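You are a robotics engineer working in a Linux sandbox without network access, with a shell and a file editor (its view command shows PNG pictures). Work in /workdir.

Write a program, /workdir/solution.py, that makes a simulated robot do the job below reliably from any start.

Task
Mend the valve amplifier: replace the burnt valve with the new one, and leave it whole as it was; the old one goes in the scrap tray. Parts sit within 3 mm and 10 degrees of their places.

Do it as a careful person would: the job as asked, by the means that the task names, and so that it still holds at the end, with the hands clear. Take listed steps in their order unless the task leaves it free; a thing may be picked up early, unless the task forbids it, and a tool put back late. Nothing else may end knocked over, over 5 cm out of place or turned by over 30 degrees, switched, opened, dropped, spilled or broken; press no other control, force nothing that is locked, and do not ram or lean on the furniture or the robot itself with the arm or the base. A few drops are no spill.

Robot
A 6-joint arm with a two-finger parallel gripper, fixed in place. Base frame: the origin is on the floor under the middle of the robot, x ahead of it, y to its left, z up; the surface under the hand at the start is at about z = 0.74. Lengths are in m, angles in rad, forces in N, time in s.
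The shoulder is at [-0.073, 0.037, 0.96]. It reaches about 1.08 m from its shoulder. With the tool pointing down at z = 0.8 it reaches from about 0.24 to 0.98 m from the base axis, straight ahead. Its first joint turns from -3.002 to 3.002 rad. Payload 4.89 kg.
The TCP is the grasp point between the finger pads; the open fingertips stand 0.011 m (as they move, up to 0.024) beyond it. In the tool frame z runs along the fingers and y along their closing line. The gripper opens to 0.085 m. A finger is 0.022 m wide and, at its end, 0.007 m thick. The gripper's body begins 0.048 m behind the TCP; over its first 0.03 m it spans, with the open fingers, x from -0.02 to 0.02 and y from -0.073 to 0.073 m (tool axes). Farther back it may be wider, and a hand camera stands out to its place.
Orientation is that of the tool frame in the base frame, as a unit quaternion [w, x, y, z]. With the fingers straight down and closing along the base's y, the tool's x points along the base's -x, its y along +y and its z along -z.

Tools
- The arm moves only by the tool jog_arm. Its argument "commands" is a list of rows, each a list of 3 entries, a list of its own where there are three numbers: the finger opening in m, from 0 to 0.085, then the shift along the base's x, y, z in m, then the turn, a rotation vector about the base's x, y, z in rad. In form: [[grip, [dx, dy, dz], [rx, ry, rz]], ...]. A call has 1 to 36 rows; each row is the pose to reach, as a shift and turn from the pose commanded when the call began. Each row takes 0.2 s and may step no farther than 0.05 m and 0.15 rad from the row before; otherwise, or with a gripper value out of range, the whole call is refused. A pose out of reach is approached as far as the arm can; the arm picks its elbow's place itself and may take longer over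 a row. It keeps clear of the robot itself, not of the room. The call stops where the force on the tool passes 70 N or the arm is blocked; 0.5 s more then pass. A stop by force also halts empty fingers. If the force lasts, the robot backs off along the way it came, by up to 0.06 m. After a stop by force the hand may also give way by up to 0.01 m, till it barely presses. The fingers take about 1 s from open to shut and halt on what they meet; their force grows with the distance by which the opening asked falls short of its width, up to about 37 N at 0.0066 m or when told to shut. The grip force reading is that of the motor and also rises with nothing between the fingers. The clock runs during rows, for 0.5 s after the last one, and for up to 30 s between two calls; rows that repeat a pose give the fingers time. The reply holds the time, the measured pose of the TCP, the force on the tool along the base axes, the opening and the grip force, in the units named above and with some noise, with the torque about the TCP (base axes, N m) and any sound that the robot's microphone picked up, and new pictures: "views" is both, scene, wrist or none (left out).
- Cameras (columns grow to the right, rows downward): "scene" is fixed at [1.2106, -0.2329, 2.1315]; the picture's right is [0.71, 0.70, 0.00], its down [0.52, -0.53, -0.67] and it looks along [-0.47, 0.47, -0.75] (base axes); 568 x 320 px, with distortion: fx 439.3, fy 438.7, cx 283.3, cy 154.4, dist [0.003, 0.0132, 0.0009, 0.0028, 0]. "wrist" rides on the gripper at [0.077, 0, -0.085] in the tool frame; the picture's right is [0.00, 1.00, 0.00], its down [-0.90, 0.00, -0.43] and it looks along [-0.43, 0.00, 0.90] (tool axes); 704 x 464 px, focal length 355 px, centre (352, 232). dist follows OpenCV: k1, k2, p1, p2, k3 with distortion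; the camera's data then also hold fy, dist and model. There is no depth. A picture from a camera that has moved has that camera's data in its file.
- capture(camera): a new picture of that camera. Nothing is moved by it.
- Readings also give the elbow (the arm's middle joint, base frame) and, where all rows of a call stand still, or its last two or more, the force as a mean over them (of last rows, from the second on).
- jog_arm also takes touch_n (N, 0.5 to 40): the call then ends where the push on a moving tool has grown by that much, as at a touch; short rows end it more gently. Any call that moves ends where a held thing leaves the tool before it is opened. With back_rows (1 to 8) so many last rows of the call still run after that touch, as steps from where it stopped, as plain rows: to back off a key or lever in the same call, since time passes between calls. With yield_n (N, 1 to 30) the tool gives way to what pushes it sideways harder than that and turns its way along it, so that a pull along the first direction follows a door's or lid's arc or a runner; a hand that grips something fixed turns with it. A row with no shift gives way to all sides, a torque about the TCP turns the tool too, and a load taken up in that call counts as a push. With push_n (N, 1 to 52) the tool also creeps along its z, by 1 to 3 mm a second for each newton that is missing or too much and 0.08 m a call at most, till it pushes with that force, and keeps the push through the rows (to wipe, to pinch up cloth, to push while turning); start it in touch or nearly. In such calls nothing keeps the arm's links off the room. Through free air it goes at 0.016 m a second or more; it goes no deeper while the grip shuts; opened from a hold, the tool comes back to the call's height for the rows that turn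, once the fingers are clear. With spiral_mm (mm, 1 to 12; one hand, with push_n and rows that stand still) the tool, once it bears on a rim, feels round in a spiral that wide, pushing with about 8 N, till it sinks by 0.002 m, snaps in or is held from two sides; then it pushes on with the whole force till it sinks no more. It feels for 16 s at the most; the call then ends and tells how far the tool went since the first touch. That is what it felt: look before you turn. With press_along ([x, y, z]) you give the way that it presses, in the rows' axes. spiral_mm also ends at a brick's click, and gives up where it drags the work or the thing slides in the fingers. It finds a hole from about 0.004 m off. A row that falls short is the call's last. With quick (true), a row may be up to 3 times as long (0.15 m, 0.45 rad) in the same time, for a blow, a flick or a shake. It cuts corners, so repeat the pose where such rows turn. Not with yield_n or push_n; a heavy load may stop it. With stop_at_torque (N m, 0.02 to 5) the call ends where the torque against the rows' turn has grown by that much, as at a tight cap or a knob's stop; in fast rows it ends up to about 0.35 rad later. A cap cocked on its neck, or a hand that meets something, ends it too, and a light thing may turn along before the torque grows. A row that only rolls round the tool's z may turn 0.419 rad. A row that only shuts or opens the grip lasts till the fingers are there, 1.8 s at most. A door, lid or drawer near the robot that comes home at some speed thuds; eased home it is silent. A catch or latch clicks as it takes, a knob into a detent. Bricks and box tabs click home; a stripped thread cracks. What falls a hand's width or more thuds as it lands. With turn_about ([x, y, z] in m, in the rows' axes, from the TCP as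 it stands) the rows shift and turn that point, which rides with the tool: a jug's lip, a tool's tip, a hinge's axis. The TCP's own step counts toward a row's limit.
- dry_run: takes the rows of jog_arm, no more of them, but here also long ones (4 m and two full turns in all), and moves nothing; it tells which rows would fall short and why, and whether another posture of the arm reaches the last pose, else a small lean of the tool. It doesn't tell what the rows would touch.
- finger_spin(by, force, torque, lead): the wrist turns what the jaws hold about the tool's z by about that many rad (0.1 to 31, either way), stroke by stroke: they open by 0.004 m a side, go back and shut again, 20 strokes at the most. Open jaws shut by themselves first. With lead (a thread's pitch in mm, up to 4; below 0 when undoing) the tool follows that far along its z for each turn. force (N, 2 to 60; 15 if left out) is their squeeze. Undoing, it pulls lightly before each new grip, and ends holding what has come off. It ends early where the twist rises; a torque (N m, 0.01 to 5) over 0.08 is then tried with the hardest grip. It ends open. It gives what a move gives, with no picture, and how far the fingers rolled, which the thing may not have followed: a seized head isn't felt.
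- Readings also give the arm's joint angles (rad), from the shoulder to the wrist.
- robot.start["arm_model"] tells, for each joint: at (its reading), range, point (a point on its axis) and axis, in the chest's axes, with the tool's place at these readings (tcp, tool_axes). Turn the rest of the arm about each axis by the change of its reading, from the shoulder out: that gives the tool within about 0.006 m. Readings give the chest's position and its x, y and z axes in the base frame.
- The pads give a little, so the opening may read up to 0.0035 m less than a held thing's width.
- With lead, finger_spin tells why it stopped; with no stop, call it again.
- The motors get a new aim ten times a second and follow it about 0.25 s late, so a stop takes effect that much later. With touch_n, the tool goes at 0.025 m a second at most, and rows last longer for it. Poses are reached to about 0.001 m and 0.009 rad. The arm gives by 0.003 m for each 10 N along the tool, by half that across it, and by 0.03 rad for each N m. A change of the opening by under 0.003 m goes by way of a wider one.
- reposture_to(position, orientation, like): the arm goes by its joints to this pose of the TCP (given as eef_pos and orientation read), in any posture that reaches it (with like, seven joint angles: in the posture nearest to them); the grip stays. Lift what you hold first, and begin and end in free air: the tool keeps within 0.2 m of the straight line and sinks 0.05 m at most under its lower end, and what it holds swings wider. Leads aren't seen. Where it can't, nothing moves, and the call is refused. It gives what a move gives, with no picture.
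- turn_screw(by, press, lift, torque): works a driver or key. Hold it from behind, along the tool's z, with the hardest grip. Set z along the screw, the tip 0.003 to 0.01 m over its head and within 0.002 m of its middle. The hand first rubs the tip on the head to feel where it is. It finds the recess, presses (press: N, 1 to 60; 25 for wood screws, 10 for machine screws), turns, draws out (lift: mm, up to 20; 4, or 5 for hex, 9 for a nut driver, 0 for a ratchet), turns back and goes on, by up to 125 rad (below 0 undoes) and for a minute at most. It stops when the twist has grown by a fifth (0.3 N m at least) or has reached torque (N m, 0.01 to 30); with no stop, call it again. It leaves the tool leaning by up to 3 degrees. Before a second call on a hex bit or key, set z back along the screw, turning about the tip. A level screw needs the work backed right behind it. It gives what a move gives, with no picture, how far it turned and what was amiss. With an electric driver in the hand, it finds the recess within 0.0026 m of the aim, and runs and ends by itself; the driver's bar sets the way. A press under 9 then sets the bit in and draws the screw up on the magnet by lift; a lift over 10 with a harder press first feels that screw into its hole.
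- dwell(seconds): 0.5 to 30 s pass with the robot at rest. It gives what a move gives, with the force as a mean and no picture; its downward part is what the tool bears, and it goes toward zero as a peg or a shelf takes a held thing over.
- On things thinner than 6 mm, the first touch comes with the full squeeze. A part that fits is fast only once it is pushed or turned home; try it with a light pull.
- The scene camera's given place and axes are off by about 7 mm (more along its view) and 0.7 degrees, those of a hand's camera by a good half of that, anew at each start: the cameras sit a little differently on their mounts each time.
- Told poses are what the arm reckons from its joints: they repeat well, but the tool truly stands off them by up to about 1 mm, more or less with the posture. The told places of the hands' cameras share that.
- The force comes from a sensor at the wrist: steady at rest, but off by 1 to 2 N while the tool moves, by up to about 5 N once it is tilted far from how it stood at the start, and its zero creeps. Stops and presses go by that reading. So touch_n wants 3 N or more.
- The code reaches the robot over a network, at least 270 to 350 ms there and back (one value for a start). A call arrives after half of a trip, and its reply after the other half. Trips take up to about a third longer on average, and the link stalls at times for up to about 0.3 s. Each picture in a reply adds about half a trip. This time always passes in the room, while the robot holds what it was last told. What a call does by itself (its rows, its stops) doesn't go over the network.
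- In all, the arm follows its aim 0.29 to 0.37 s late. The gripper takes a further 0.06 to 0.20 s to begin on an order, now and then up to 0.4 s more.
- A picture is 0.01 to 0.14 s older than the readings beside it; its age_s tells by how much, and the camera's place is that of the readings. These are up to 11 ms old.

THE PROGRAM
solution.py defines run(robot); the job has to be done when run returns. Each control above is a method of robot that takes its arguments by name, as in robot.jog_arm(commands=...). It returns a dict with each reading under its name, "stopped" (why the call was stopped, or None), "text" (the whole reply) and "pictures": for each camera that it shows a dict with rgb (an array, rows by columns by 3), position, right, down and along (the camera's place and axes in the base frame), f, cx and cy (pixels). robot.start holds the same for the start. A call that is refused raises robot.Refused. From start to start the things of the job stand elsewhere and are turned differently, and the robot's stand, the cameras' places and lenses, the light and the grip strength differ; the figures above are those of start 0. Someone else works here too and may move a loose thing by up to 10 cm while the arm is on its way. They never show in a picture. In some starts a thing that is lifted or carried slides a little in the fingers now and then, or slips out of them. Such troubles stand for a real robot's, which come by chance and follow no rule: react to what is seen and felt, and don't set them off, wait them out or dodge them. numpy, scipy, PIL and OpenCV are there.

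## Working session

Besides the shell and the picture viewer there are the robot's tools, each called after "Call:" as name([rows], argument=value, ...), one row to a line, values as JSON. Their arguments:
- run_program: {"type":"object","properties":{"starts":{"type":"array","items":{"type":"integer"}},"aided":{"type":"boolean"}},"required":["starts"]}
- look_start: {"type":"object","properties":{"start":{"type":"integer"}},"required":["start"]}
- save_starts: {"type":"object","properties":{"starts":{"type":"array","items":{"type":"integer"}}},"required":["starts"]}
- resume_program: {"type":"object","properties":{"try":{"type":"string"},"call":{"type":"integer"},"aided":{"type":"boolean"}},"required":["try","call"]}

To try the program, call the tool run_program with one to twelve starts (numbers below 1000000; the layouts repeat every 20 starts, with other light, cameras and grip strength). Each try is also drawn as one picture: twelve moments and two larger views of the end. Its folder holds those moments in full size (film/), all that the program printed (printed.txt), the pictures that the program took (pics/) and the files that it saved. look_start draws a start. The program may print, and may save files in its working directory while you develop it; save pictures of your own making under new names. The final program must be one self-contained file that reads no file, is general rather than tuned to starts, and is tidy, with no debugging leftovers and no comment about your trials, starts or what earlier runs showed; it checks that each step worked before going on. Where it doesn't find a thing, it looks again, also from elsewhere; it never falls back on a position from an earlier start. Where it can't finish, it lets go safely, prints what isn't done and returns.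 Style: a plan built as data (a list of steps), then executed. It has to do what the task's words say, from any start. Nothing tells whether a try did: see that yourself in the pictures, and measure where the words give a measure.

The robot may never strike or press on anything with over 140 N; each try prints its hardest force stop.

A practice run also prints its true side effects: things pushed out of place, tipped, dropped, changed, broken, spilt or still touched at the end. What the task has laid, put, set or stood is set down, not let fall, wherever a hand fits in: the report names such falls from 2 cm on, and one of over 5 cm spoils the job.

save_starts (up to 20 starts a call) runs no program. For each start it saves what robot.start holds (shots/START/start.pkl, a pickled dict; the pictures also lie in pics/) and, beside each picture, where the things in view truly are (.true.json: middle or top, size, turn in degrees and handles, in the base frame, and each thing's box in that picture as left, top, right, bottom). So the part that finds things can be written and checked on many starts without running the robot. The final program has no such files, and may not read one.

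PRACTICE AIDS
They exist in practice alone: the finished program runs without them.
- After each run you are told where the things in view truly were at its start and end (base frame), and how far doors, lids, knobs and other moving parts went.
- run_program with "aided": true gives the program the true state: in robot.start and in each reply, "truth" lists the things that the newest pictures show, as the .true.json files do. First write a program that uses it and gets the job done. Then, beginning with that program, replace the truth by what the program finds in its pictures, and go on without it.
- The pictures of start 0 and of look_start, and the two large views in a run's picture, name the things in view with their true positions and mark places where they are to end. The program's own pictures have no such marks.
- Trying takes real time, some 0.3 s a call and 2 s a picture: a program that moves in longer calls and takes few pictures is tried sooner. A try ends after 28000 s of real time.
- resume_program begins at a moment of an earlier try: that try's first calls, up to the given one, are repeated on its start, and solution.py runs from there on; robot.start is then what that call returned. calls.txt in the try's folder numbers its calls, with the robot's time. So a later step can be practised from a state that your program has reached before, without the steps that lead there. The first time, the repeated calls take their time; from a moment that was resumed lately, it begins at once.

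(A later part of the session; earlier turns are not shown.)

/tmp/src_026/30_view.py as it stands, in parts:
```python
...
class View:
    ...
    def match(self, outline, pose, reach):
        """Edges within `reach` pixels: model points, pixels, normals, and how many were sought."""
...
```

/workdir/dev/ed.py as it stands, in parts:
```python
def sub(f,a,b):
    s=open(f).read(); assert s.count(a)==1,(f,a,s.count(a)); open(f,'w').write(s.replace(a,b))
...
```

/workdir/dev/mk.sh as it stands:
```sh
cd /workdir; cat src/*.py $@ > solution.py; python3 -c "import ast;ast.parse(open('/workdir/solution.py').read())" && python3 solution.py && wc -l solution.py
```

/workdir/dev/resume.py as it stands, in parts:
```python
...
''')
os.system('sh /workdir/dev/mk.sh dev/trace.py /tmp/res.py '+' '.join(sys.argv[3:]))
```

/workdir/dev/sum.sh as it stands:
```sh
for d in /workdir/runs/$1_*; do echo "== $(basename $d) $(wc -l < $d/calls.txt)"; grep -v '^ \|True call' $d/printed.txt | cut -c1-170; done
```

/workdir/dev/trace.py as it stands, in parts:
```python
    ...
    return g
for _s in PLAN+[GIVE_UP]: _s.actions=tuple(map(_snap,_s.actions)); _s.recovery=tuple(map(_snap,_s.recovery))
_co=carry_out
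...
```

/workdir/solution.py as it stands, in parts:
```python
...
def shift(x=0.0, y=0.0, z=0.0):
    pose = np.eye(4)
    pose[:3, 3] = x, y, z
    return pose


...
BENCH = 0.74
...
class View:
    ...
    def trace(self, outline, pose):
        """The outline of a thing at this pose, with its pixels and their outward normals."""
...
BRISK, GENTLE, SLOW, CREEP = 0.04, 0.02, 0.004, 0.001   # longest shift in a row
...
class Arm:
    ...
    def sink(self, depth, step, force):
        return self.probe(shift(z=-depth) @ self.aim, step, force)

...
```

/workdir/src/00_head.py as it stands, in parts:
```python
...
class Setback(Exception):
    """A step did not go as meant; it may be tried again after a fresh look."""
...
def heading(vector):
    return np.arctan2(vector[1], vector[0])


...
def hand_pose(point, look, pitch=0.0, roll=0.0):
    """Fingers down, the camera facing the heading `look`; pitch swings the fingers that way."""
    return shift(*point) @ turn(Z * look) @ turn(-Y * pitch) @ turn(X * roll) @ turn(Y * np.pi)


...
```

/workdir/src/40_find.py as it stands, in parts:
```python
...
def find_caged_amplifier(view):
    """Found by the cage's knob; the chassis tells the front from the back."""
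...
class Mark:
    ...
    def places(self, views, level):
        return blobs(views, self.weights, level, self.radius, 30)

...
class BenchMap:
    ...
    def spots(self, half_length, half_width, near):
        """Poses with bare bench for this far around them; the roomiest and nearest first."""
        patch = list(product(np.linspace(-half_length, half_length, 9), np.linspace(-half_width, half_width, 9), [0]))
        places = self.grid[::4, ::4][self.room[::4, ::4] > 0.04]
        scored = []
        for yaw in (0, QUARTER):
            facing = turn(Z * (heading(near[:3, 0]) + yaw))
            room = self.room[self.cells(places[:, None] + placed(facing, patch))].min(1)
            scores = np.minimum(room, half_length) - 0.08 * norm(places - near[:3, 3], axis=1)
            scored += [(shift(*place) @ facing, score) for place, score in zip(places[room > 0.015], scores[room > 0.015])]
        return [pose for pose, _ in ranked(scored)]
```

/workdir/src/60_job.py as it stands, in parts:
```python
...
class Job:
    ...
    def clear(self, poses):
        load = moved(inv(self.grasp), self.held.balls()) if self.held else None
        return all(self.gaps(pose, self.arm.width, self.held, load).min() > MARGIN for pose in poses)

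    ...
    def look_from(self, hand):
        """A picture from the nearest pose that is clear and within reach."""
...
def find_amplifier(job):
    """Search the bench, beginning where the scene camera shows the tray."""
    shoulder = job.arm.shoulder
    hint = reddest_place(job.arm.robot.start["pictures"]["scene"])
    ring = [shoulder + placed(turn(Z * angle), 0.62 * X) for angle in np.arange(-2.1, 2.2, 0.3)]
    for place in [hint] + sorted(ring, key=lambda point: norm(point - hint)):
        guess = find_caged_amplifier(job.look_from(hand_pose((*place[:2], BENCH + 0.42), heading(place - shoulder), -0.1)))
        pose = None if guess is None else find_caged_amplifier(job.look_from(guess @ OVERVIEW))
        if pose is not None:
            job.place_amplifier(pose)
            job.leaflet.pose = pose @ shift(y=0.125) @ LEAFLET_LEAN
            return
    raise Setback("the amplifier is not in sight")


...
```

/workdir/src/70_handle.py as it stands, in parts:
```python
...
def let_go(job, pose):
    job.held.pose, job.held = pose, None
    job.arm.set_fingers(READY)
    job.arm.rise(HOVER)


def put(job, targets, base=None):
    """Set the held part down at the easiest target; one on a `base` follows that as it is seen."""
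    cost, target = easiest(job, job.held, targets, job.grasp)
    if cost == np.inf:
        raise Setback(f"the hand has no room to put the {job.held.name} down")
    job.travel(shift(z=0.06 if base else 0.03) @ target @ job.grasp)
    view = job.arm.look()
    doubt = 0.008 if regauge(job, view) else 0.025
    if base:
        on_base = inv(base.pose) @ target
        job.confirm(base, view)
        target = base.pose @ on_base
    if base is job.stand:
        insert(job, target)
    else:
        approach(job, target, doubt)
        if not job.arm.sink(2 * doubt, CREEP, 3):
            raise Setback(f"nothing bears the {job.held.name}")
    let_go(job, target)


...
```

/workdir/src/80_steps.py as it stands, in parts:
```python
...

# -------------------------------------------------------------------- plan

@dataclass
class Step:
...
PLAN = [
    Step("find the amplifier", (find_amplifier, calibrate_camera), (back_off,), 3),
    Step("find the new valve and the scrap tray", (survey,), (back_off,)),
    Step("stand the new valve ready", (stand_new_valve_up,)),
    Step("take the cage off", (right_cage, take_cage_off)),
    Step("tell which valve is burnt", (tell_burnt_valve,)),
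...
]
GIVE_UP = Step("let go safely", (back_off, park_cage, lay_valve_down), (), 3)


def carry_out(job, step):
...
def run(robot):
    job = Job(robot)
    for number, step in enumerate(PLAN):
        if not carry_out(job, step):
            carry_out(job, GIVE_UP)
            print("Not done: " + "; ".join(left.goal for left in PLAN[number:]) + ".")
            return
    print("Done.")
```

```bash
cd /workdir; for f in runs/0*/printed.txt; do if ! grep -q 'DROP' $f; then grep -h 'slipped' $f | sed "s|^|$(basename $(dirname $f)) |" | cut -c1-70; fi; done; cat > /tmp/a8.py <<'E'
import re,glob,collections,numpy as np
D=collections.defaultdict(list)
for f in sorted(glob.glob('/workdir/runs/02[56]_*/printed.txt')):
    act=None; prev=None; k=collections.Counter()
    for l in open(f):
        if l.startswith(' > '): act=l.split()[1]; k.clear()
        m=re.match(r'  fit (\S+) (\S+) (\S+)',l)
        s=re.match(r'  search (stand|tray|leaflet|caged_amplifier) \d+ \[\(\[.*?\], (\S+?)\)',l)
        if m and not(m[1]=='<genexpr>' and m[2] in('valve','burnt_valve','cage')) and m[2]!='chassis':
            key=(act,m[1],m[2])
            if key==prev: D[key][-1]=max(D[key][-1],(float(m[3]),f[23:-12]))
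            else: D[key].append((float(m[3]),f[23:-12]))
            prev=key
        else:
            prev=None
            if s: D[(act,'search',s[1])].append((float(s[2]),f[23:-12]))
for k,v in D.items():
    v.sort(); print(k,len(v),v[:3],'med',v[len(v)//2][0])
E
python3 /tmp/a8.py
```

```text
012_start17 Setback (take the cage off): the part slipped out of the f
012_start17 Setback (put the cage back): the part slipped out of the f
014_start100 Setback (put the cage back): the part slipped out of the 
014_start100 Setback (put the cage back): the part slipped out of the 
014_start112 Setback (take the cage off): the part slipped out of the 
014_start118 Setback (lay the burnt valve in the scrap tray): the part
015_start100 Setback (t): the part slipped out of the fingers.
017_start100 Setback (t): the part slipped out of the fingers.
019_start100 Setback (put the cage back): the part slipped out of the 
019_start100 Setback (put the cage back): the part slipped out of the 
019_start118 Setback (take the cage off): the part slipped out of the 
019_start118 Setback (take the cage off): the part slipped out of the 
019_start118 Setback (take the cage off): the part slipped out of the 
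019_start118 Setback (take the cage off): the part slipped out of the 
021_start128 Setback (lay the burnt valve in the scrap tray): the part
021_start128 Setback (lay the burnt valve in the scrap tray): the part
021_start128 Setback (lay the burnt valve in the scrap tray): the part
021_start128 Setback (lay the burnt valve in the scrap tray): the part
021_start128 Setback (lay the burnt valve in the scrap tray): the part
021_start128 Setback (lay the burnt valve in the scrap tray): the part
021_start128 Setback (lay the burnt valve in the scrap tray): the part
021_start128 Setback (lay the burnt valve in the scrap tray): the part
021_start128 Setback (lay the burnt valve in the scrap tray): the part
021_start128 Setback (lay the burnt valve in the scrap tray): the part
026_start4420 Setback (take the cage off): the part slipped out of the
026_start4420 Setback (put the cage back): the part slipped out of the
('find_amplifier', 'search', 'caged_amplifier') 48 [(0.7, '9215'), (0.74, '179'), (0.75, '167')] med 0.82
('calibrate_camera', 'calibrate_camera', 'caged_amplifier') 24 [(0.73, '160'), (0.74, '167'), (0.74, '177')] med 0.77
('survey', '<genexpr>', 'caged_amplifier') 29 [(0.45, '4420'), (0.69, '7304'), (0.75, '179')] med 0.81
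('survey', 'search', 'leaflet') 29 [(0.28, '4420'), (0.33, '4420'), (0.35, '160')] med 0.68
('survey', 'search', 'stand') 29 [(0.6, '7304'), (0.67, '179'), (0.69, '169')] med 0.78
('survey', 'search', 'tray') 29 [(0.59, '173'), (0.63, '9215'), (0.65, '7304')] med 0.77
('take_cage_off', 'confirm', 'cage') 74 [(0.78, '167'), (0.78, '168'), (0.78, '170')] med 0.85
('take_cage_off', 'regauge', 'cage') 24 [(0.21, '164'), (0.21, '4420'), (0.22, '177')] med 0.82
('scrap_burnt_valve', 'confirm', 'burnt_valve') 48 [(0.56, '169'), (0.58, '178'), (0.6, '167')] med 0.69
('scrap_burnt_valve', 'regauge', 'burnt_valve') 24 [(0.44, '7304'), (0.48, '177'), (0.59, '162')] med 0.67
('scrap_burnt_valve', 'confirm', 'tray') 24 [(0.48, '169'), (0.49, '179'), (0.67, '171')] med 0.75
('check_scrap', 'seek', 'burnt_valve') 24 [(0.1, '167'), (0.12, '166'), (0.12, '175')] med 0.25
('fit_new_valve', 'read_stripe', 'striped_valve') 72 [(0.58, '167'), (0.58, '177'), (0.59, '179')] med 0.73
('fit_new_valve', 'confirm', 'valve') 87 [(0.45, '177'), (0.46, '169'), (0.48, '166')] med 0.59
('fit_new_valve', 'regauge', 'valve') 48 [(0.66, '162'), (0.68, '178'), (0.69, '161')] med 0.76
('fit_new_valve', 'confirm', 'open_amplifier') 48 [(0.76, '5181'), (0.86, '161'), (0.86, '9215')] med 0.92
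('check_new_valve', 'confirm', 'open_amplifier') 24 [(0.88, '9215'), (0.89, '177'), (0.9, '160')] med 0.92
('check_new_valve', 'check_seated', 'striped_valve') 24 [(0.73, '177'), (0.75, '168'), (0.75, '172')] med 0.81
('put_cage_back', 'confirm', 'cage') 50 [(0.74, '168'), (0.81, '166'), (0.81, '167')] med 0.88
('put_cage_back', 'regauge', 'cage') 48 [(0.44, '168'), (0.64, '176'), (0.72, '177')] med 0.86
('put_cage_back', 'confirm', 'open_amplifier') 48 [(0.63, '9215'), (0.66, '161'), (0.7, '167')] med 0.78
('check_cage', 'confirm', 'open_amplifier') 24 [(0.65, '168'), (0.65, '170'), (0.65, '177')] med 0.71
('check_cage', 'check_seated', 'cage') 24 [(0.61, '168'), (0.66, '160'), (0.67, '4420')] med 0.72
('stand_new_valve_up', 'confirm', 'valve') 36 [(0.42, '9215'), (0.47, '5181'), (0.51, '164')] med 0.62
('stand_new_valve_up', 'regauge', 'valve') 18 [(0.4, '9215'), (0.46, '9215'), (0.48, '7304')] med 0.56
('stand_new_valve_up', 'confirm', 'stand') 6 [(0.81, '175'), (0.81, '5181'), (0.84, '9215')] med 0.86
('survey', 'seek', 'valve') 3 [(0.44, '9215'), (0.58, '175'), (0.63, '4420')] med 0.58
('survey', 'seek', 'cage') 2 [(0.05, '4420'), (0.17, '4420')] med 0.17
('survey', '<genexpr>', 'open_amplifier') 1 [(0.83, '4420')] med 0.83
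('survey', 'seek', 'burnt_valve') 1 [(0.69, '4420')] med 0.69
```

```bash
cd /workdir; cat > /tmp/e.py <<'E'
exec(open('dev/ed.py').read())
sub('src/70_handle.py','shift(z=0.06 if base else 0.03)','shift(z=0.046 if base else 0.03)')
f='src/80_steps.py'
sub(f,'''# -------------------------------------------------------------------- plan
''','''def release(job):
    """For want of a better place, a held part is lowered on to whatever is under it."""
    if job.held:
        job.arm.sink(job.arm.aim[2, 3] - BENCH, SLOW, 3)
        let_go(job, job.arm.pose @ inv(job.grasp))


# -------------------------------------------------------------------- plan
''')
sub(f,'''GIVE_UP = Step("let go safely", (back_off, park_cage, lay_valve_down), (), 3)
''','''GIVE_UP = [
    Step("set the held part down on the bench", (back_off, park_cage, lay_valve_down), (), 3),
    Step("let go safely", (release,), (back_off,), 2),
]
''')
sub(f,'''            carry_out(job, GIVE_UP)
''','''            for last_step in GIVE_UP:
                carry_out(job, last_step)
''')
sub('dev/trace.py','PLAN+[GIVE_UP]','PLAN+GIVE_UP')
E
python3 /tmp/e.py; sh dev/mk.sh; python3 -m pyflakes solution.py 2>&1 | head; awk 'length>120{print FILENAME": "FNR": "length}' src/*.py; python3 - <<'E'
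import ast,re,collections
s=open('/workdir/solution.py').read(); t=ast.parse(s)
names=set()
for n in ast.walk(t):
    if isinstance(n,(ast.FunctionDef,ast.ClassDef)): names.add(n.name)
    if isinstance(n,ast.Name) and isinstance(n.ctx,ast.Store): names.add(n.id)
    if isinstance(n,ast.Attribute) and isinstance(n.ctx,ast.Store): names.add(n.attr)
    if isinstance(n,ast.alias): names.add(n.asname or n.name)
    if isinstance(n,ast.arg): names.add(n.arg)
print([n for n in names if len(re.findall(r'\b'+n+r'\b',s))<2])
print([(n.name,n.end_lineno-n.lineno) for n in ast.walk(t) if isinstance(n,ast.FunctionDef) and n.end_lineno-n.lineno>24])
E
grep -n -i 'truth\|start [0-9]\|open(\|pickle\|trial\b\|debug' solution.py
```

```text
1585 solution.py
python3.13: No module named pyflakes
src/40_find.py: 233: 123
src/60_job.py: 197: 123
[]
[('refine', 32), ('survey', 27)]
450:    def sights(trial):
451:        mounting[:] = first @ twist((trial * spread)[6:])
452:        return ([(view, outline, guess @ twist((trial * spread)[:6])) for view in views]
455:    def misses(trial):
457:                               for (view, _, pose), (points, pixels, normals, _) in zip(sights(trial), matches)])
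```

```bash
cd /workdir; cat > /tmp/e.py <<'E'
exec(open('dev/ed.py').read())
sub('src/40_find.py','''            scored += [(shift(*place) @ facing, score) for place, score in zip(places[room > 0.015], scores[room > 0.015])]
''','''            fits = room > 0.015
            scored += [(shift(*place) @ facing, score) for place, score in zip(places[fits], scores[fits])]
''')
sub('src/60_job.py','''        guess = find_caged_amplifier(job.look_from(hand_pose((*place[:2], BENCH + 0.42), heading(place - shoulder), -0.1)))
''','''        high_over = hand_pose((*place[:2], BENCH + 0.42), heading(place - shoulder), -0.1)
        guess = find_caged_amplifier(job.look_from(high_over))
''')
E
python3 /tmp/e.py; sed -i 's/\btrial\b/values/g' src/30_view.py; awk 'length>120{print FILENAME": "FNR": "length}' src/*.py; sh dev/mk.sh dev/trace.py
```

```text
1660 solution.py
```

Call:
run_program(starts=[31415,27195,88001,64204,50738,73212,12917,99403,45606,20808,36910,58113])

```text
start 31415: the program ran to its end; ended at 538 s after 200 calls; force stops 0; side effects: none; picture: runs/030_start31415/film.png
truly, at the start (base frame, m): valve middle [0.472, 0.52, 0.832], turned 0.0 degrees; valve middle [0.53, 0.52, 0.832], turned 0.0 degrees; valve middle [0.373, 0.591, 0.756], turned 154.0 degrees; valve cage middle [0.53, 0.52, 0.854], turned 0.0 degrees; burnt valve middle [0.588, 0.52, 0.832], turned 0.0 degrees; scrap top [0.68, 0.38, 0.744], turned 0.0 degrees; blue power lead middle [0.04, 0.672, 0.742]; orange power lead middle [0.11, 0.702, 0.742]; green power plug middle [-0.013, 0.73, 0.745], turned 0.0 degrees
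truly, at the end (base frame, m): valve middle [0.472, 0.52, 0.832], turned 0.0 degrees; valve middle [0.53, 0.52, 0.832], turned 0.0 degrees; valve middle [0.588, 0.52, 0.832], turned 0.0 degrees; valve cage middle [0.53, 0.52, 0.854], turned 0.0 degrees; burnt valve middle [0.669, 0.39, 0.759], turned 78.0 degrees; scrap top [0.68, 0.38, 0.744], turned 0.0 degrees; scrap tray middle [0.68, 0.38, 0.756], turned 0.0 degrees; amplifier chassis middle [0.53, 0.553, 0.799], turned 0.0 degrees

start 27195: the program ran to its end; ended at 550 s after 219 calls; force stops 0; side effects: none; picture: runs/030_start27195/film.png
truly, at the start (base frame, m): valve middle [0.472, 0.52, 0.832], turned 0.0 degrees; valve middle [0.53, 0.52, 0.832], turned 0.0 degrees; valve middle [0.372, 0.591, 0.756], turned 154.0 degrees; valve cage middle [0.53, 0.52, 0.854], turned 0.0 degrees; burnt valve middle [0.588, 0.52, 0.832], turned 0.0 degrees; scrap top [0.68, 0.38, 0.744], turned 0.0 degrees; valve stand middle [0.311, 0.507, 0.752], turned -25.0 degrees
truly, at the end (base frame, m): valve middle [0.472, 0.52, 0.832], turned 0.0 degrees; valve middle [0.53, 0.52, 0.832], turned 0.0 degrees; valve middle [0.588, 0.52, 0.832], turned 0.0 degrees; valve cage middle [0.53, 0.52, 0.854], turned 0.0 degrees; burnt valve middle [0.667, 0.388, 0.759], turned 78.0 degrees; scrap top [0.68, 0.38, 0.744], turned 0.0 degrees; scrap tray middle [0.68, 0.38, 0.756], turned 0.0 degrees; amplifier chassis middle [0.53, 0.553, 0.799], turned 0.0 degrees

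start 88001: the program ran to its end; ended at 473 s after 180 calls; force stops 0; side effects: none; picture: runs/030_start88001/film.png
truly, at the start (base frame, m): valve middle [0.372, 0.47, 0.832], turned 0.0 degrees; valve middle [0.43, 0.47, 0.832], turned 0.0 degrees; valve middle [0.379, 0.292, 0.755], turned 49.0 degrees; valve cage middle [0.43, 0.47, 0.854], turned 0.0 degrees; burnt valve middle [0.488, 0.47, 0.832], turned 0.0 degrees; scrap top [0.58, 0.33, 0.744], turned 0.0 degrees; valve stand middle [0.292, 0.349, 0.752], turned 32.0 degrees; amplifier chassis middle [0.43, 0.504, 0.799], turned 0.0 degrees
truly, at the end (base frame, m): valve middle [0.372, 0.47, 0.832], turned 0.0 degrees; valve middle [0.43, 0.47, 0.832], turned 0.0 degrees; valve middle [0.488, 0.47, 0.832], turned 0.0 degrees; valve cage middle [0.43, 0.47, 0.854], turned 0.0 degrees; burnt valve middle [0.567, 0.32, 0.759], turned -88.0 degrees; scrap top [0.58, 0.33, 0.744], turned 0.0 degrees; valve stand middle [0.29, 0.343, 0.752], turned 32.0 degrees; scrap tray middle [0.58, 0.33, 0.756], turned 0.0 degrees; amplifier chassis middle [0.43, 0.503, 0.799], turned 0.0 degrees

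start 64204: the program ran to its end; ended at 463 s after 183 calls; force stops 0; side effects: none; picture: runs/030_start64204/film.png
truly, at the start (base frame, m): valve middle [0.422, 0.62, 0.832], turned 0.0 degrees; valve middle [0.442, 0.53, 0.755], turned -70.0 degrees; valve cage middle [0.48, 0.62, 0.854], turned 0.0 degrees; scrap top [0.63, 0.48, 0.744], turned 0.0 degrees; valve stand middle [0.384, 0.474, 0.752], turned -8.0 degrees; amplifier chassis middle [0.48, 0.653, 0.799], turned 0.0 degrees; orange power lead middle [0.06, 0.802, 0.742]; blue power lead middle [-0.01, 0.772, 0.742]
truly, at the end (base frame, m): valve middle [0.422, 0.62, 0.832], turned 0.0 degrees; valve middle [0.48, 0.62, 0.832], turned 0.0 degrees; valve middle [0.538, 0.62, 0.832], turned 0.0 degrees; valve cage middle [0.48, 0.62, 0.854], turned 0.0 degrees; burnt valve middle [0.619, 0.469, 0.759], turned -88.0 degrees; scrap top [0.63, 0.48, 0.744], turned 0.0 degrees; valve stand middle [0.376, 0.476, 0.752], turned -9.0 degrees; scrap tray middle [0.63, 0.48, 0.756], turned 0.0 degrees; amplifier chassis middle [0.48, 0.653, 0.799], turned 0.0 degrees

start 50738: the program ran to its end; ended at 333 s after 139 calls; force stops 0; side effects: none; picture: runs/030_start50738/film.png
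truly, at the start (base frame, m): valve middle [0.372, 0.62, 0.832], turned 0.0 degrees; valve middle [0.43, 0.62, 0.832], turned 0.0 degrees; valve middle [0.172, 0.525, 0.786], turned -61.0 degrees; valve cage middle [0.43, 0.62, 0.854], turned 0.0 degrees; burnt valve middle [0.488, 0.62, 0.832], turned 0.0 degrees; scrap top [0.58, 0.48, 0.744], turned 0.0 degrees
truly, at the end (base frame, m): valve middle [0.372, 0.62, 0.832], turned 0.0 degrees; valve middle [0.43, 0.62, 0.832], turned 0.0 degrees; valve middle [0.488, 0.62, 0.832], turned 0.0 degrees; valve cage middle [0.43, 0.62, 0.854], turned 0.0 degrees; burnt valve middle [0.569, 0.471, 0.759], turned -87.0 degrees; scrap top [0.58, 0.48, 0.744], turned 0.0 degrees; scrap tray middle [0.58, 0.48, 0.756], turned 0.0 degrees; amplifier chassis middle [0.43, 0.653, 0.799], turned 0.0 degrees; valve stand middle [0.26, 0.49, 0.752], turned 0.0 degrees

start 73212: the program ran to its end; ended at 327 s after 136 calls; force stops 0; side effects: none; picture: runs/030_start73212/film.png
truly, at the start (base frame, m): valve middle [0.372, 0.67, 0.832], turned 0.0 degrees; valve middle [0.43, 0.67, 0.832], turned 0.0 degrees; valve middle [0.416, 0.524, 0.786], turned -143.0 degrees; valve cage middle [0.43, 0.67, 0.854], turned 0.0 degrees; burnt valve middle [0.488, 0.67, 0.832], turned 0.0 degrees; scrap top [0.58, 0.53, 0.744], turned 0.0 degrees; blue power lead middle [-0.06, 0.822, 0.742]; orange power lead middle [0.01, 0.852, 0.742]
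truly, at the end (base frame, m): valve middle [0.372, 0.67, 0.832], turned 0.0 degrees; valve middle [0.43, 0.67, 0.832], turned 0.0 degrees; valve middle [0.488, 0.67, 0.832], turned 0.0 degrees; valve cage middle [0.43, 0.67, 0.854], turned 0.0 degrees; burnt valve middle [0.568, 0.52, 0.759], turned -87.0 degrees; scrap top [0.58, 0.53, 0.744], turned 0.0 degrees; scrap tray middle [0.58, 0.53, 0.756], turned 0.0 degrees; amplifier chassis middle [0.43, 0.703, 0.799], turned 0.0 degrees; valve stand middle [0.26, 0.54, 0.752], turned 0.0 degrees

start 12917: the program ran to its end; ended at 440 s after 171 calls; force stops 0; side effects: none; picture: runs/030_start12917/film.png
truly, at the start (base frame, m): valve middle [0.522, 0.52, 0.832], turned 0.0 degrees; valve middle [0.58, 0.52, 0.832], turned 0.0 degrees; valve middle [0.309, 0.466, 0.786], turned -139.0 degrees; valve cage middle [0.58, 0.52, 0.854], turned 0.0 degrees; burnt valve middle [0.638, 0.52, 0.832], turned 0.0 degrees; scrap top [0.73, 0.38, 0.744], turned 0.0 degrees; valve stand middle [0.41, 0.39, 0.752], turned 0.0 degrees; blue power lead middle [0.09, 0.672, 0.742]; orange power lead middle [0.16, 0.702, 0.742]; green power plug middle [0.036, 0.73, 0.745], turned 0.0 degrees
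truly, at the end (base frame, m): valve middle [0.522, 0.52, 0.832], turned 0.0 degrees; valve middle [0.58, 0.52, 0.832], turned 0.0 degrees; valve middle [0.638, 0.52, 0.832], turned 0.0 degrees; valve cage middle [0.58, 0.52, 0.854], turned 0.0 degrees; burnt valve middle [0.742, 0.387, 0.759], turned 93.0 degrees; scrap top [0.73, 0.38, 0.744], turned 0.0 degrees; scrap tray middle [0.73, 0.38, 0.756], turned 0.0 degrees; amplifier chassis middle [0.58, 0.553, 0.799], turned 0.0 degrees; valve stand middle [0.41, 0.39, 0.752], turned 0.0 degrees

start 99403: the program ran to its end; ended at 334 s after 138 calls; force stops 0; side effects: none; picture: runs/030_start99403/film.png
truly, at the start (base frame, m): valve middle [0.522, 0.57, 0.832], turned 0.0 degrees; valve middle [0.58, 0.57, 0.832], turned 0.0 degrees; valve middle [0.535, 0.48, 0.786], turned 177.0 degrees; valve cage middle [0.58, 0.57, 0.854], turned 0.0 degrees; burnt valve middle [0.638, 0.57, 0.832], turned 0.0 degrees; scrap top [0.73, 0.43, 0.744], turned 0.0 degrees
truly, at the end (base frame, m): valve middle [0.522, 0.57, 0.832], turned 0.0 degrees; valve middle [0.58, 0.57, 0.832], turned 0.0 degrees; valve middle [0.638, 0.57, 0.832], turned 1.0 degrees; valve cage middle [0.58, 0.57, 0.854], turned 0.0 degrees; burnt valve middle [0.743, 0.439, 0.759], turned 93.0 degrees; scrap top [0.73, 0.43, 0.744], turned 0.0 degrees; scrap tray middle [0.73, 0.43, 0.756], turned 0.0 degrees; amplifier chassis middle [0.58, 0.604, 0.799], turned 0.0 degrees; valve stand middle [0.41, 0.44, 0.752], turned 0.0 degrees

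start 45606: the program ran to its end; ended at 359 s after 144 calls; force stops 0; side effects: none; picture: runs/030_start45606/film.png
truly, at the start (base frame, m): valve middle [0.422, 0.52, 0.832], turned 0.0 degrees; valve middle [0.48, 0.52, 0.832], turned 0.0 degrees; valve middle [0.228, 0.379, 0.786], turned -123.0 degrees; valve cage middle [0.48, 0.52, 0.854], turned 0.0 degrees; burnt valve middle [0.538, 0.52, 0.832], turned 0.0 degrees; scrap top [0.63, 0.38, 0.744], turned 0.0 degrees; blue power lead middle [-0.01, 0.672, 0.742]; orange power lead middle [0.06, 0.702, 0.742]; green power plug middle [-0.063, 0.73, 0.745], turned 0.0 degrees; blue power plug middle [-0.027, 0.79, 0.745], turned 0.0 degrees; blue power plug middle [0.007, 0.79, 0.745], turned 0.0 degrees
truly, at the end (base frame, m): valve middle [0.422, 0.52, 0.832], turned 0.0 degrees; valve middle [0.48, 0.52, 0.832], turned 0.0 degrees; valve middle [0.538, 0.52, 0.832], turned 0.0 degrees; valve cage middle [0.48, 0.52, 0.854], turned 0.0 degrees; burnt valve middle [0.618, 0.388, 0.759], turned 78.0 degrees; scrap top [0.63, 0.38, 0.744], turned 0.0 degrees; scrap tray middle [0.63, 0.38, 0.756], turned 0.0 degrees; amplifier chassis middle [0.48, 0.553, 0.799], turned 0.0 degrees; valve stand middle [0.31, 0.39, 0.752], turned 0.0 degrees

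start 20808: the program ran to its end; ended at 339 s after 140 calls; force stops 0; side effects: none; picture: runs/030_start20808/film.png
truly, at the start (base frame, m): valve middle [0.472, 0.57, 0.832], turned 0.0 degrees; valve middle [0.53, 0.57, 0.832], turned 0.0 degrees; valve middle [0.28, 0.527, 0.786], turned -175.0 degrees; valve cage middle [0.53, 0.57, 0.854], turned 0.0 degrees; burnt valve middle [0.588, 0.57, 0.832], turned 0.0 degrees; scrap top [0.68, 0.43, 0.744], turned 0.0 degrees; scrap tray middle [0.68, 0.43, 0.756], turned 0.0 degrees; valve stand middle [0.36, 0.44, 0.752], turned 0.0 degrees
truly, at the end (base frame, m): valve middle [0.472, 0.57, 0.832], turned 0.0 degrees; valve middle [0.53, 0.57, 0.832], turned 0.0 degrees; valve middle [0.588, 0.57, 0.832], turned 0.0 degrees; valve cage middle [0.53, 0.57, 0.854], turned 0.0 degrees; burnt valve middle [0.667, 0.42, 0.759], turned -88.0 degrees; scrap top [0.68, 0.43, 0.744], turned 0.0 degrees; scrap tray middle [0.68, 0.43, 0.756], turned 0.0 degrees; amplifier chassis middle [0.53, 0.603, 0.799], turned 0.0 degrees; valve stand middle [0.36, 0.44, 0.752], turned 0.0 degrees

start 36910: the program ran to its end; ended at 378 s after 142 calls; force stops 0; side effects: none; picture: runs/030_start36910/film.png
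truly, at the start (base frame, m): valve middle [0.472, 0.57, 0.832], turned 0.0 degrees; valve middle [0.53, 0.57, 0.832], turned 0.0 degrees; valve middle [0.248, 0.532, 0.786], turned -142.0 degrees; valve cage middle [0.53, 0.57, 0.854], turned 0.0 degrees; burnt valve middle [0.588, 0.57, 0.832], turned 0.0 degrees; scrap top [0.549, 0.444, 0.744], turned 8.0 degrees; valve stand middle [0.36, 0.44, 0.752], turned 0.0 degrees; blue power lead middle [0.04, 0.722, 0.742]; orange power lead middle [0.11, 0.752, 0.742]; green power plug middle [-0.013, 0.78, 0.745], turned 0.0 degrees
truly, at the end (base frame, m): valve middle [0.472, 0.57, 0.832], turned 0.0 degrees; valve middle [0.53, 0.57, 0.832], turned 0.0 degrees; valve middle [0.588, 0.57, 0.832], turned 0.0 degrees; valve cage middle [0.53, 0.57, 0.854], turned 0.0 degrees; burnt valve middle [0.56, 0.454, 0.759], turned 100.0 degrees; scrap top [0.549, 0.444, 0.744], turned 8.0 degrees; scrap tray middle [0.549, 0.444, 0.756], turned 8.0 degrees; amplifier chassis middle [0.53, 0.603, 0.799], turned 0.0 degrees; valve stand middle [0.36, 0.44, 0.752], turned 0.0 degrees

start 58113: the program ran to its end; ended at 333 s after 136 calls; force stops 0; side effects: none; picture: runs/030_start58113/film.png
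truly, at the start (base frame, m): valve middle [0.472, 0.52, 0.832], turned 0.0 degrees; valve middle [0.53, 0.52, 0.832], turned 0.0 degrees; valve middle [0.293, 0.477, 0.786], turned 75.0 degrees; valve cage middle [0.53, 0.52, 0.854], turned 0.0 degrees; burnt valve middle [0.588, 0.52, 0.832], turned 0.0 degrees; scrap top [0.503, 0.377, 0.744], turned -132.0 degrees; orange power lead middle [0.11, 0.702, 0.742]; valve stand middle [0.36, 0.39, 0.752], turned 0.0 degrees; blue power lead middle [0.04, 0.672, 0.742]; amplifier chassis middle [0.53, 0.553, 0.799], turned 0.0 degrees; blue power plug middle [0.057, 0.79, 0.745], turned 0.0 degrees; green power plug middle [-0.013, 0.73, 0.745], turned 0.0 degrees; orange power plug middle [0.127, 0.85, 0.745], turned 0.0 degrees; blue power plug middle [0.023, 0.79, 0.745], turned 0.0 degrees; orange power plug middle [0.093, 0.85, 0.745], turned 0.0 degrees; scrap tray middle [0.503, 0.377, 0.756], turned -132.0 degrees
truly, at the end (base frame, m): valve middle [0.472, 0.52, 0.832], turned 0.0 degrees; valve middle [0.53, 0.52, 0.832], turned 0.0 degrees; valve middle [0.588, 0.52, 0.832], turned 0.0 degrees; valve cage middle [0.53, 0.52, 0.854], turned 0.0 degrees; burnt valve middle [0.517, 0.379, 0.759], turned -54.0 degrees; scrap top [0.503, 0.377, 0.744], turned -132.0 degrees; scrap tray middle [0.503, 0.377, 0.756], turned -132.0 degrees; amplifier chassis middle [0.53, 0.553, 0.799], turned 0.0 degrees; valve stand middle [0.36, 0.39, 0.752], turned 0.0 degrees
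```

```bash
cd /workdir; sh dev/sum.sh 030 | grep -v 'sits 0\.[0-9] mm and 0\|^Done'; for r in 030_start64204 030_start88001; do awk '/> stand_new/{f=1} f' runs/$r/printed.txt | awk '/STEP/{exit} 1' | awk '/fit regauge/{f=1} f' | grep -v 'pic [0-9]* $' | cut -c1-165 | head -13; done
```

```text
== 030_start12917 171
Setback (put the cage back): the part slipped out of the fingers.
== 030_start20808 140
== 030_start27195 219
Setback (take the cage off): the part slipped out of the fingers.
== 030_start31415 200
Setback (take the cage off): the part slipped out of the fingers.
== 030_start36910 142
== 030_start45606 144
== 030_start50738 139
== 030_start58113 136
== 030_start64204 183
The new valve sits 0.2 mm and 1.0 degrees off.
== 030_start73212 136
== 030_start88001 180
== 030_start99403 138
  fit regauge valve 0.54 [242.3, 596.2, 784.2, -70.6, -69.7, 68.2] d [-1.1, 2.3, 2.7, 0.6, 0.9, 0.1]
  search valve 27 [([240.7, 595.7, 781.3], 0.57), ([241.7, 596.0, 783.0], 0.56)] 0.5
   jog 40 t 107.8 1  [199.3, 599.3, 802.5, -178.8, -3.8, -0.4] w 0.0287 24.5 F [-0.4, -0.1, -0.5]  
   jog 41 t 109.9 5 4 [199.3, 599.0, 784.2, -178.7, -3.8, -0.3] w 0.0287 25.0 F [-0.1, 0.2, 0.4]  
   jog 42 t 113.7 17 3 [198.7, 598.7, 773.3, -178.8, -3.8, -0.4] w 0.0287 24.8 F [-0.6, 0.4, 0.7]  stopped in row 15: the force on the tool
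   jog 43 t 115.1 1  [198.7, 598.6, 773.3, -178.8, -3.8, -0.4] w 0.0423 0.1 F [-0.36, 0.43, 0.41]  
   jog 44 t 118.8 13  [198.7, 598.5, 823.6, -178.8, -3.8, -0.4] w 0.0423 0.0 F [0.0, 0.2, -0.7]  
   jog 45 t 124.7 24  [181.3, 582.1, 897.3, 77.1, 9.7, 0.0] w 0.0423 0.0 F [-0.2, -0.1, -0.2]  
   jog 46 t 128.1 12  [175.7, 576.4, 921.7, 42.5, 14.4, 0.1] w 0.0423 0.0 F [-0.6, 0.7, -0.1]  
   jog 48 t 133.7 20  [219.8, 573.2, 922.0, 128.5, 14.4, -0.2] w 0.0423 0.0 F [-0.5, 0.7, -0.1]  
  fit <genexpr> valve 0.57 [248.1, 598.8, 756.4, -70.1, -71.3, 69.2] d [0.3, 0.0, -2.1, 0.0, -0.8, -0.0]
  fit <genexpr> valve 0.59 [248.0, 599.1, 755.3, -69.4, -70.6, 70.1] d [0.5, 1.0, -1.9, 1.0, -1.1, 0.2]
  choose new valve ([173.9, 597.5, 767.7, -179.0, -43.0, -0.0], [-0.0, -13.5, 73.9, 90.0, 48.7, 0.0]) 0.2
  fit regauge valve 0.72 [288.4, 350.0, 796.3, 1.3, 0.6, 32.0] d [-0.3, 2.1, 0.2, 1.4, -0.1, -0.2]
  fit confirm stand 0.78 [290.6, 349.1, 740.2, 0.0, 0.0, 31.9] d [0.2, 0.4, 0.1, 0.0, -0.0, -0.7]
  fit confirm stand 0.78 [290.6, 349.1, 740.2, 0.0, 0.0, 31.9] d [0.2, 0.4, 0.1, 0.0, -0.0, -0.7]
   jog 38 t 109.3 1  [298.0, 336.5, 869.1, 121.8, 47.4, -0.3] w 0.0284 23.0 F [1.7, -2.1, -1.7]  
   jog 39 t 111.7 7 4 [298.3, 337.4, 844.2, 121.8, 47.4, -0.3] w 0.0284 23.0 F [0.9, -1.9, -1.7]  
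   jog 40 t 112.9 1  [297.6, 336.5, 841.4, 121.8, 47.4, -0.3] w 0.0284 22.5 F [1.3, -2.1, -1.8]  
   jog 41 t 115.9 24 5 [297.6, 336.7, 834.0, 121.8, 47.4, -0.3] w 0.0284 22.3 F [1.1, -2.3, -0.2]  stopped in row 11: the force on the tool
   jog 42 t 125.3 3  [295.8, 334.5, 823.9, 122.4, 48.8, 0.3] w 0.0284 23.0 F [0.64, -2.07, 4.81]  stopped in row 3: it sank and bears agai
   jog 43 t 126.7 1  [295.8, 334.4, 823.9, 122.3, 48.9, 0.4] w 0.0424 0.1 F [0.86, -2.33, -1.36]  
   jog 44 t 130.3 13  [295.3, 333.7, 873.6, 122.3, 48.8, 0.3] w 0.0424 0.1 F [1.1, -1.9, -1.5]  
   jog 45 t 133.1 6  [350.2, 412.5, 923.5, 122.5, 24.5, -0.1] w 0.0424 0.1 F [0.4, -1.7, -1.0]  
   jog 46 t 138.9 24  [319.8, 434.0, 962.0, 25.0, 7.4, -0.1] w 0.0424 0.0 F [0.7, -0.4, 0.2]  
   jog 47 t 140.5 3  [319.0, 435.0, 962.9, 22.4, 7.0, -0.2] w 0.0424 0.1 F [0.9, -0.3, -0.5]  
```

```bash
cd /workdir; grep '> fit_new_valve' runs/030_start73212/printed.txt; cat > /tmp/gu.py <<'E'

PLAN[0].attempts=1
def press_home(job,sight,gauge):
    global bench_spots
    def bench_spots(*a): raise Setback("the bench has no free place")
    raise Setback("forced")
E
N=$(grep '> fit_new_valve' runs/030_start73212/printed.txt | awk '{print $3}'); python3 dev/resume.py 030_start73212 $N /tmp/gu.py
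```

```text
 > fit_new_valve 79
1690 solution.py
```

Call:
resume_program(try="030_start73212", call=79)

```text
start 73212: the program ran to its end; ended at 243 s after 17 calls; force stops 0; side effects: none; picture: runs/031_start73212/film.png
truly, at the start (base frame, m): valve middle [0.372, 0.67, 0.832], turned 0.0 degrees; valve middle [0.43, 0.67, 0.832], turned 0.0 degrees; valve middle [0.416, 0.524, 0.786], turned -143.0 degrees; valve cage middle [0.43, 0.67, 0.854], turned 0.0 degrees; burnt valve middle [0.488, 0.67, 0.832], turned 0.0 degrees; scrap top [0.58, 0.53, 0.744], turned 0.0 degrees; blue power lead middle [-0.06, 0.822, 0.742]; orange power lead middle [0.01, 0.852, 0.742]
truly, at the end (base frame, m): valve middle [0.372, 0.67, 0.832], turned 0.0 degrees; valve middle [0.43, 0.67, 0.832], turned 0.0 degrees; valve middle [0.416, 0.524, 0.786], turned -143.0 degrees; burnt valve middle [0.568, 0.52, 0.759], turned -87.0 degrees; scrap top [0.58, 0.53, 0.744], turned 0.0 degrees; valve stand middle [0.26, 0.54, 0.752], turned 0.0 degrees; scrap tray middle [0.58, 0.53, 0.756], turned 0.0 degrees; amplifier chassis middle [0.43, 0.703, 0.799], turned 0.0 degrees; leaflet middle [0.436, 0.944, 0.873], turned -7.0 degrees
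```

View /workdir/runs/030_start12917/film.png

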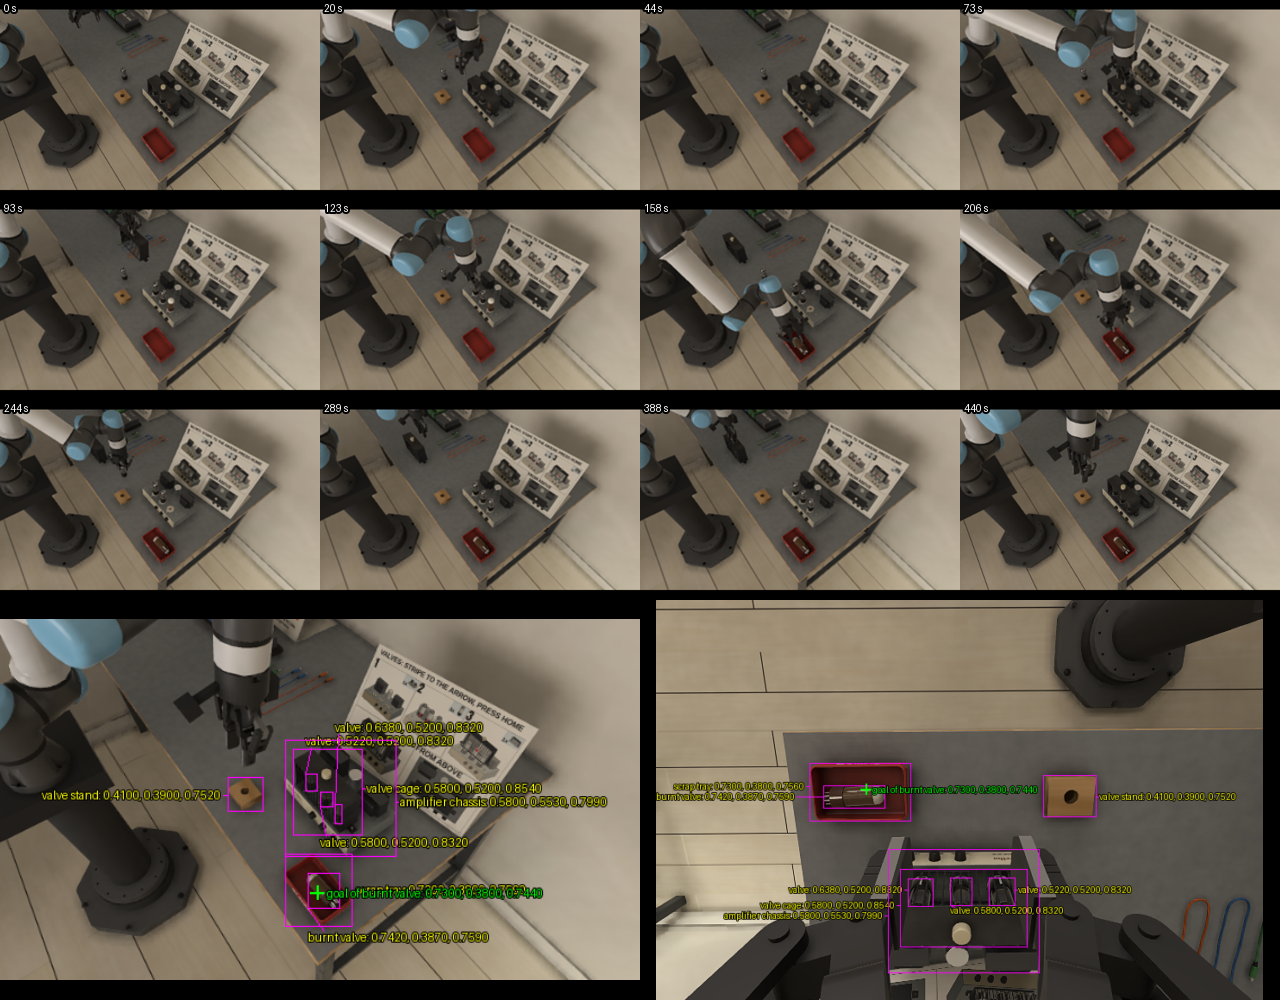

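```bash
cd /workdir; sh dev/sum.sh 031; sh dev/mk.sh; grep -c '_pk\|truth\|DROP\|open(' solution.py; tail -50 solution.py; md5sum solution.py
```

```text
== 031_start73212 96
Setback (press the new valve home, stripe to the arrow): forced.
STEP press the new valve home, stripe to the arrow False call 93
Setback (set the held part down on the bench): the bench has no free place.
Setback (set the held part down on the bench): the bench has no free place.
Setback (set the held part down on the bench): the bench has no free place.
STEP set the held part down on the bench False call 93
Not done: press the new valve home, stripe to the arrow; put the cage back; take the hand away.
1587 solution.py
0
        let_go(job, job.arm.pose @ inv(job.grasp))


# -------------------------------------------------------------------- plan

@dataclass
class Step:
    goal: str
    actions: tuple                                      # the last ones check the outcome
    recovery: tuple = (back_off, park_cage, survey)     # run before each further attempt
    attempts: int = 10


PLAN = [
    Step("find the amplifier", (find_amplifier, calibrate_camera), (back_off,), 3),
    Step("find the new valve and the scrap tray", (survey,), (back_off,)),
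    Step("stand the new valve ready", (stand_new_valve_up,)),
    Step("take the cage off", (right_cage, take_cage_off)),
    Step("tell which valve is burnt", (tell_burnt_valve,)),
    Step("lay the burnt valve in the scrap tray", (scrap_burnt_valve, check_scrap)),
    Step("press the new valve home, stripe to the arrow", (stand_new_valve_up, fit_new_valve, check_new_valve)),
    Step("put the cage back", (right_cage, put_cage_back, check_cage)),
    Step("take the hand away", (withdraw,), (back_off,)),
]
GIVE_UP = [
    Step("set the held part down on the bench", (back_off, park_cage, lay_valve_down), (), 3),
    Step("let go safely", (release,), (back_off,), 2),
]


def carry_out(job, step):
    for attempt in range(step.attempts):
        try:
            for action in (step.recovery if attempt else ()) + step.actions:
                action(job)
            return True
        except (Setback, job.arm.robot.Refused) as setback:
            print(f"Setback ({step.goal}): {setback}.")
    return False


def run(robot):
    job = Job(robot)
    for number, step in enumerate(PLAN):
        if not carry_out(job, step):
            for last_step in GIVE_UP:
                carry_out(job, last_step)
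            print("Not done: " + "; ".join(left.goal for left in PLAN[number:]) + ".")
            return
    print("Done.")
44f560ec095b1b4f7dbbbee1c8ecdd31  solution.py
```

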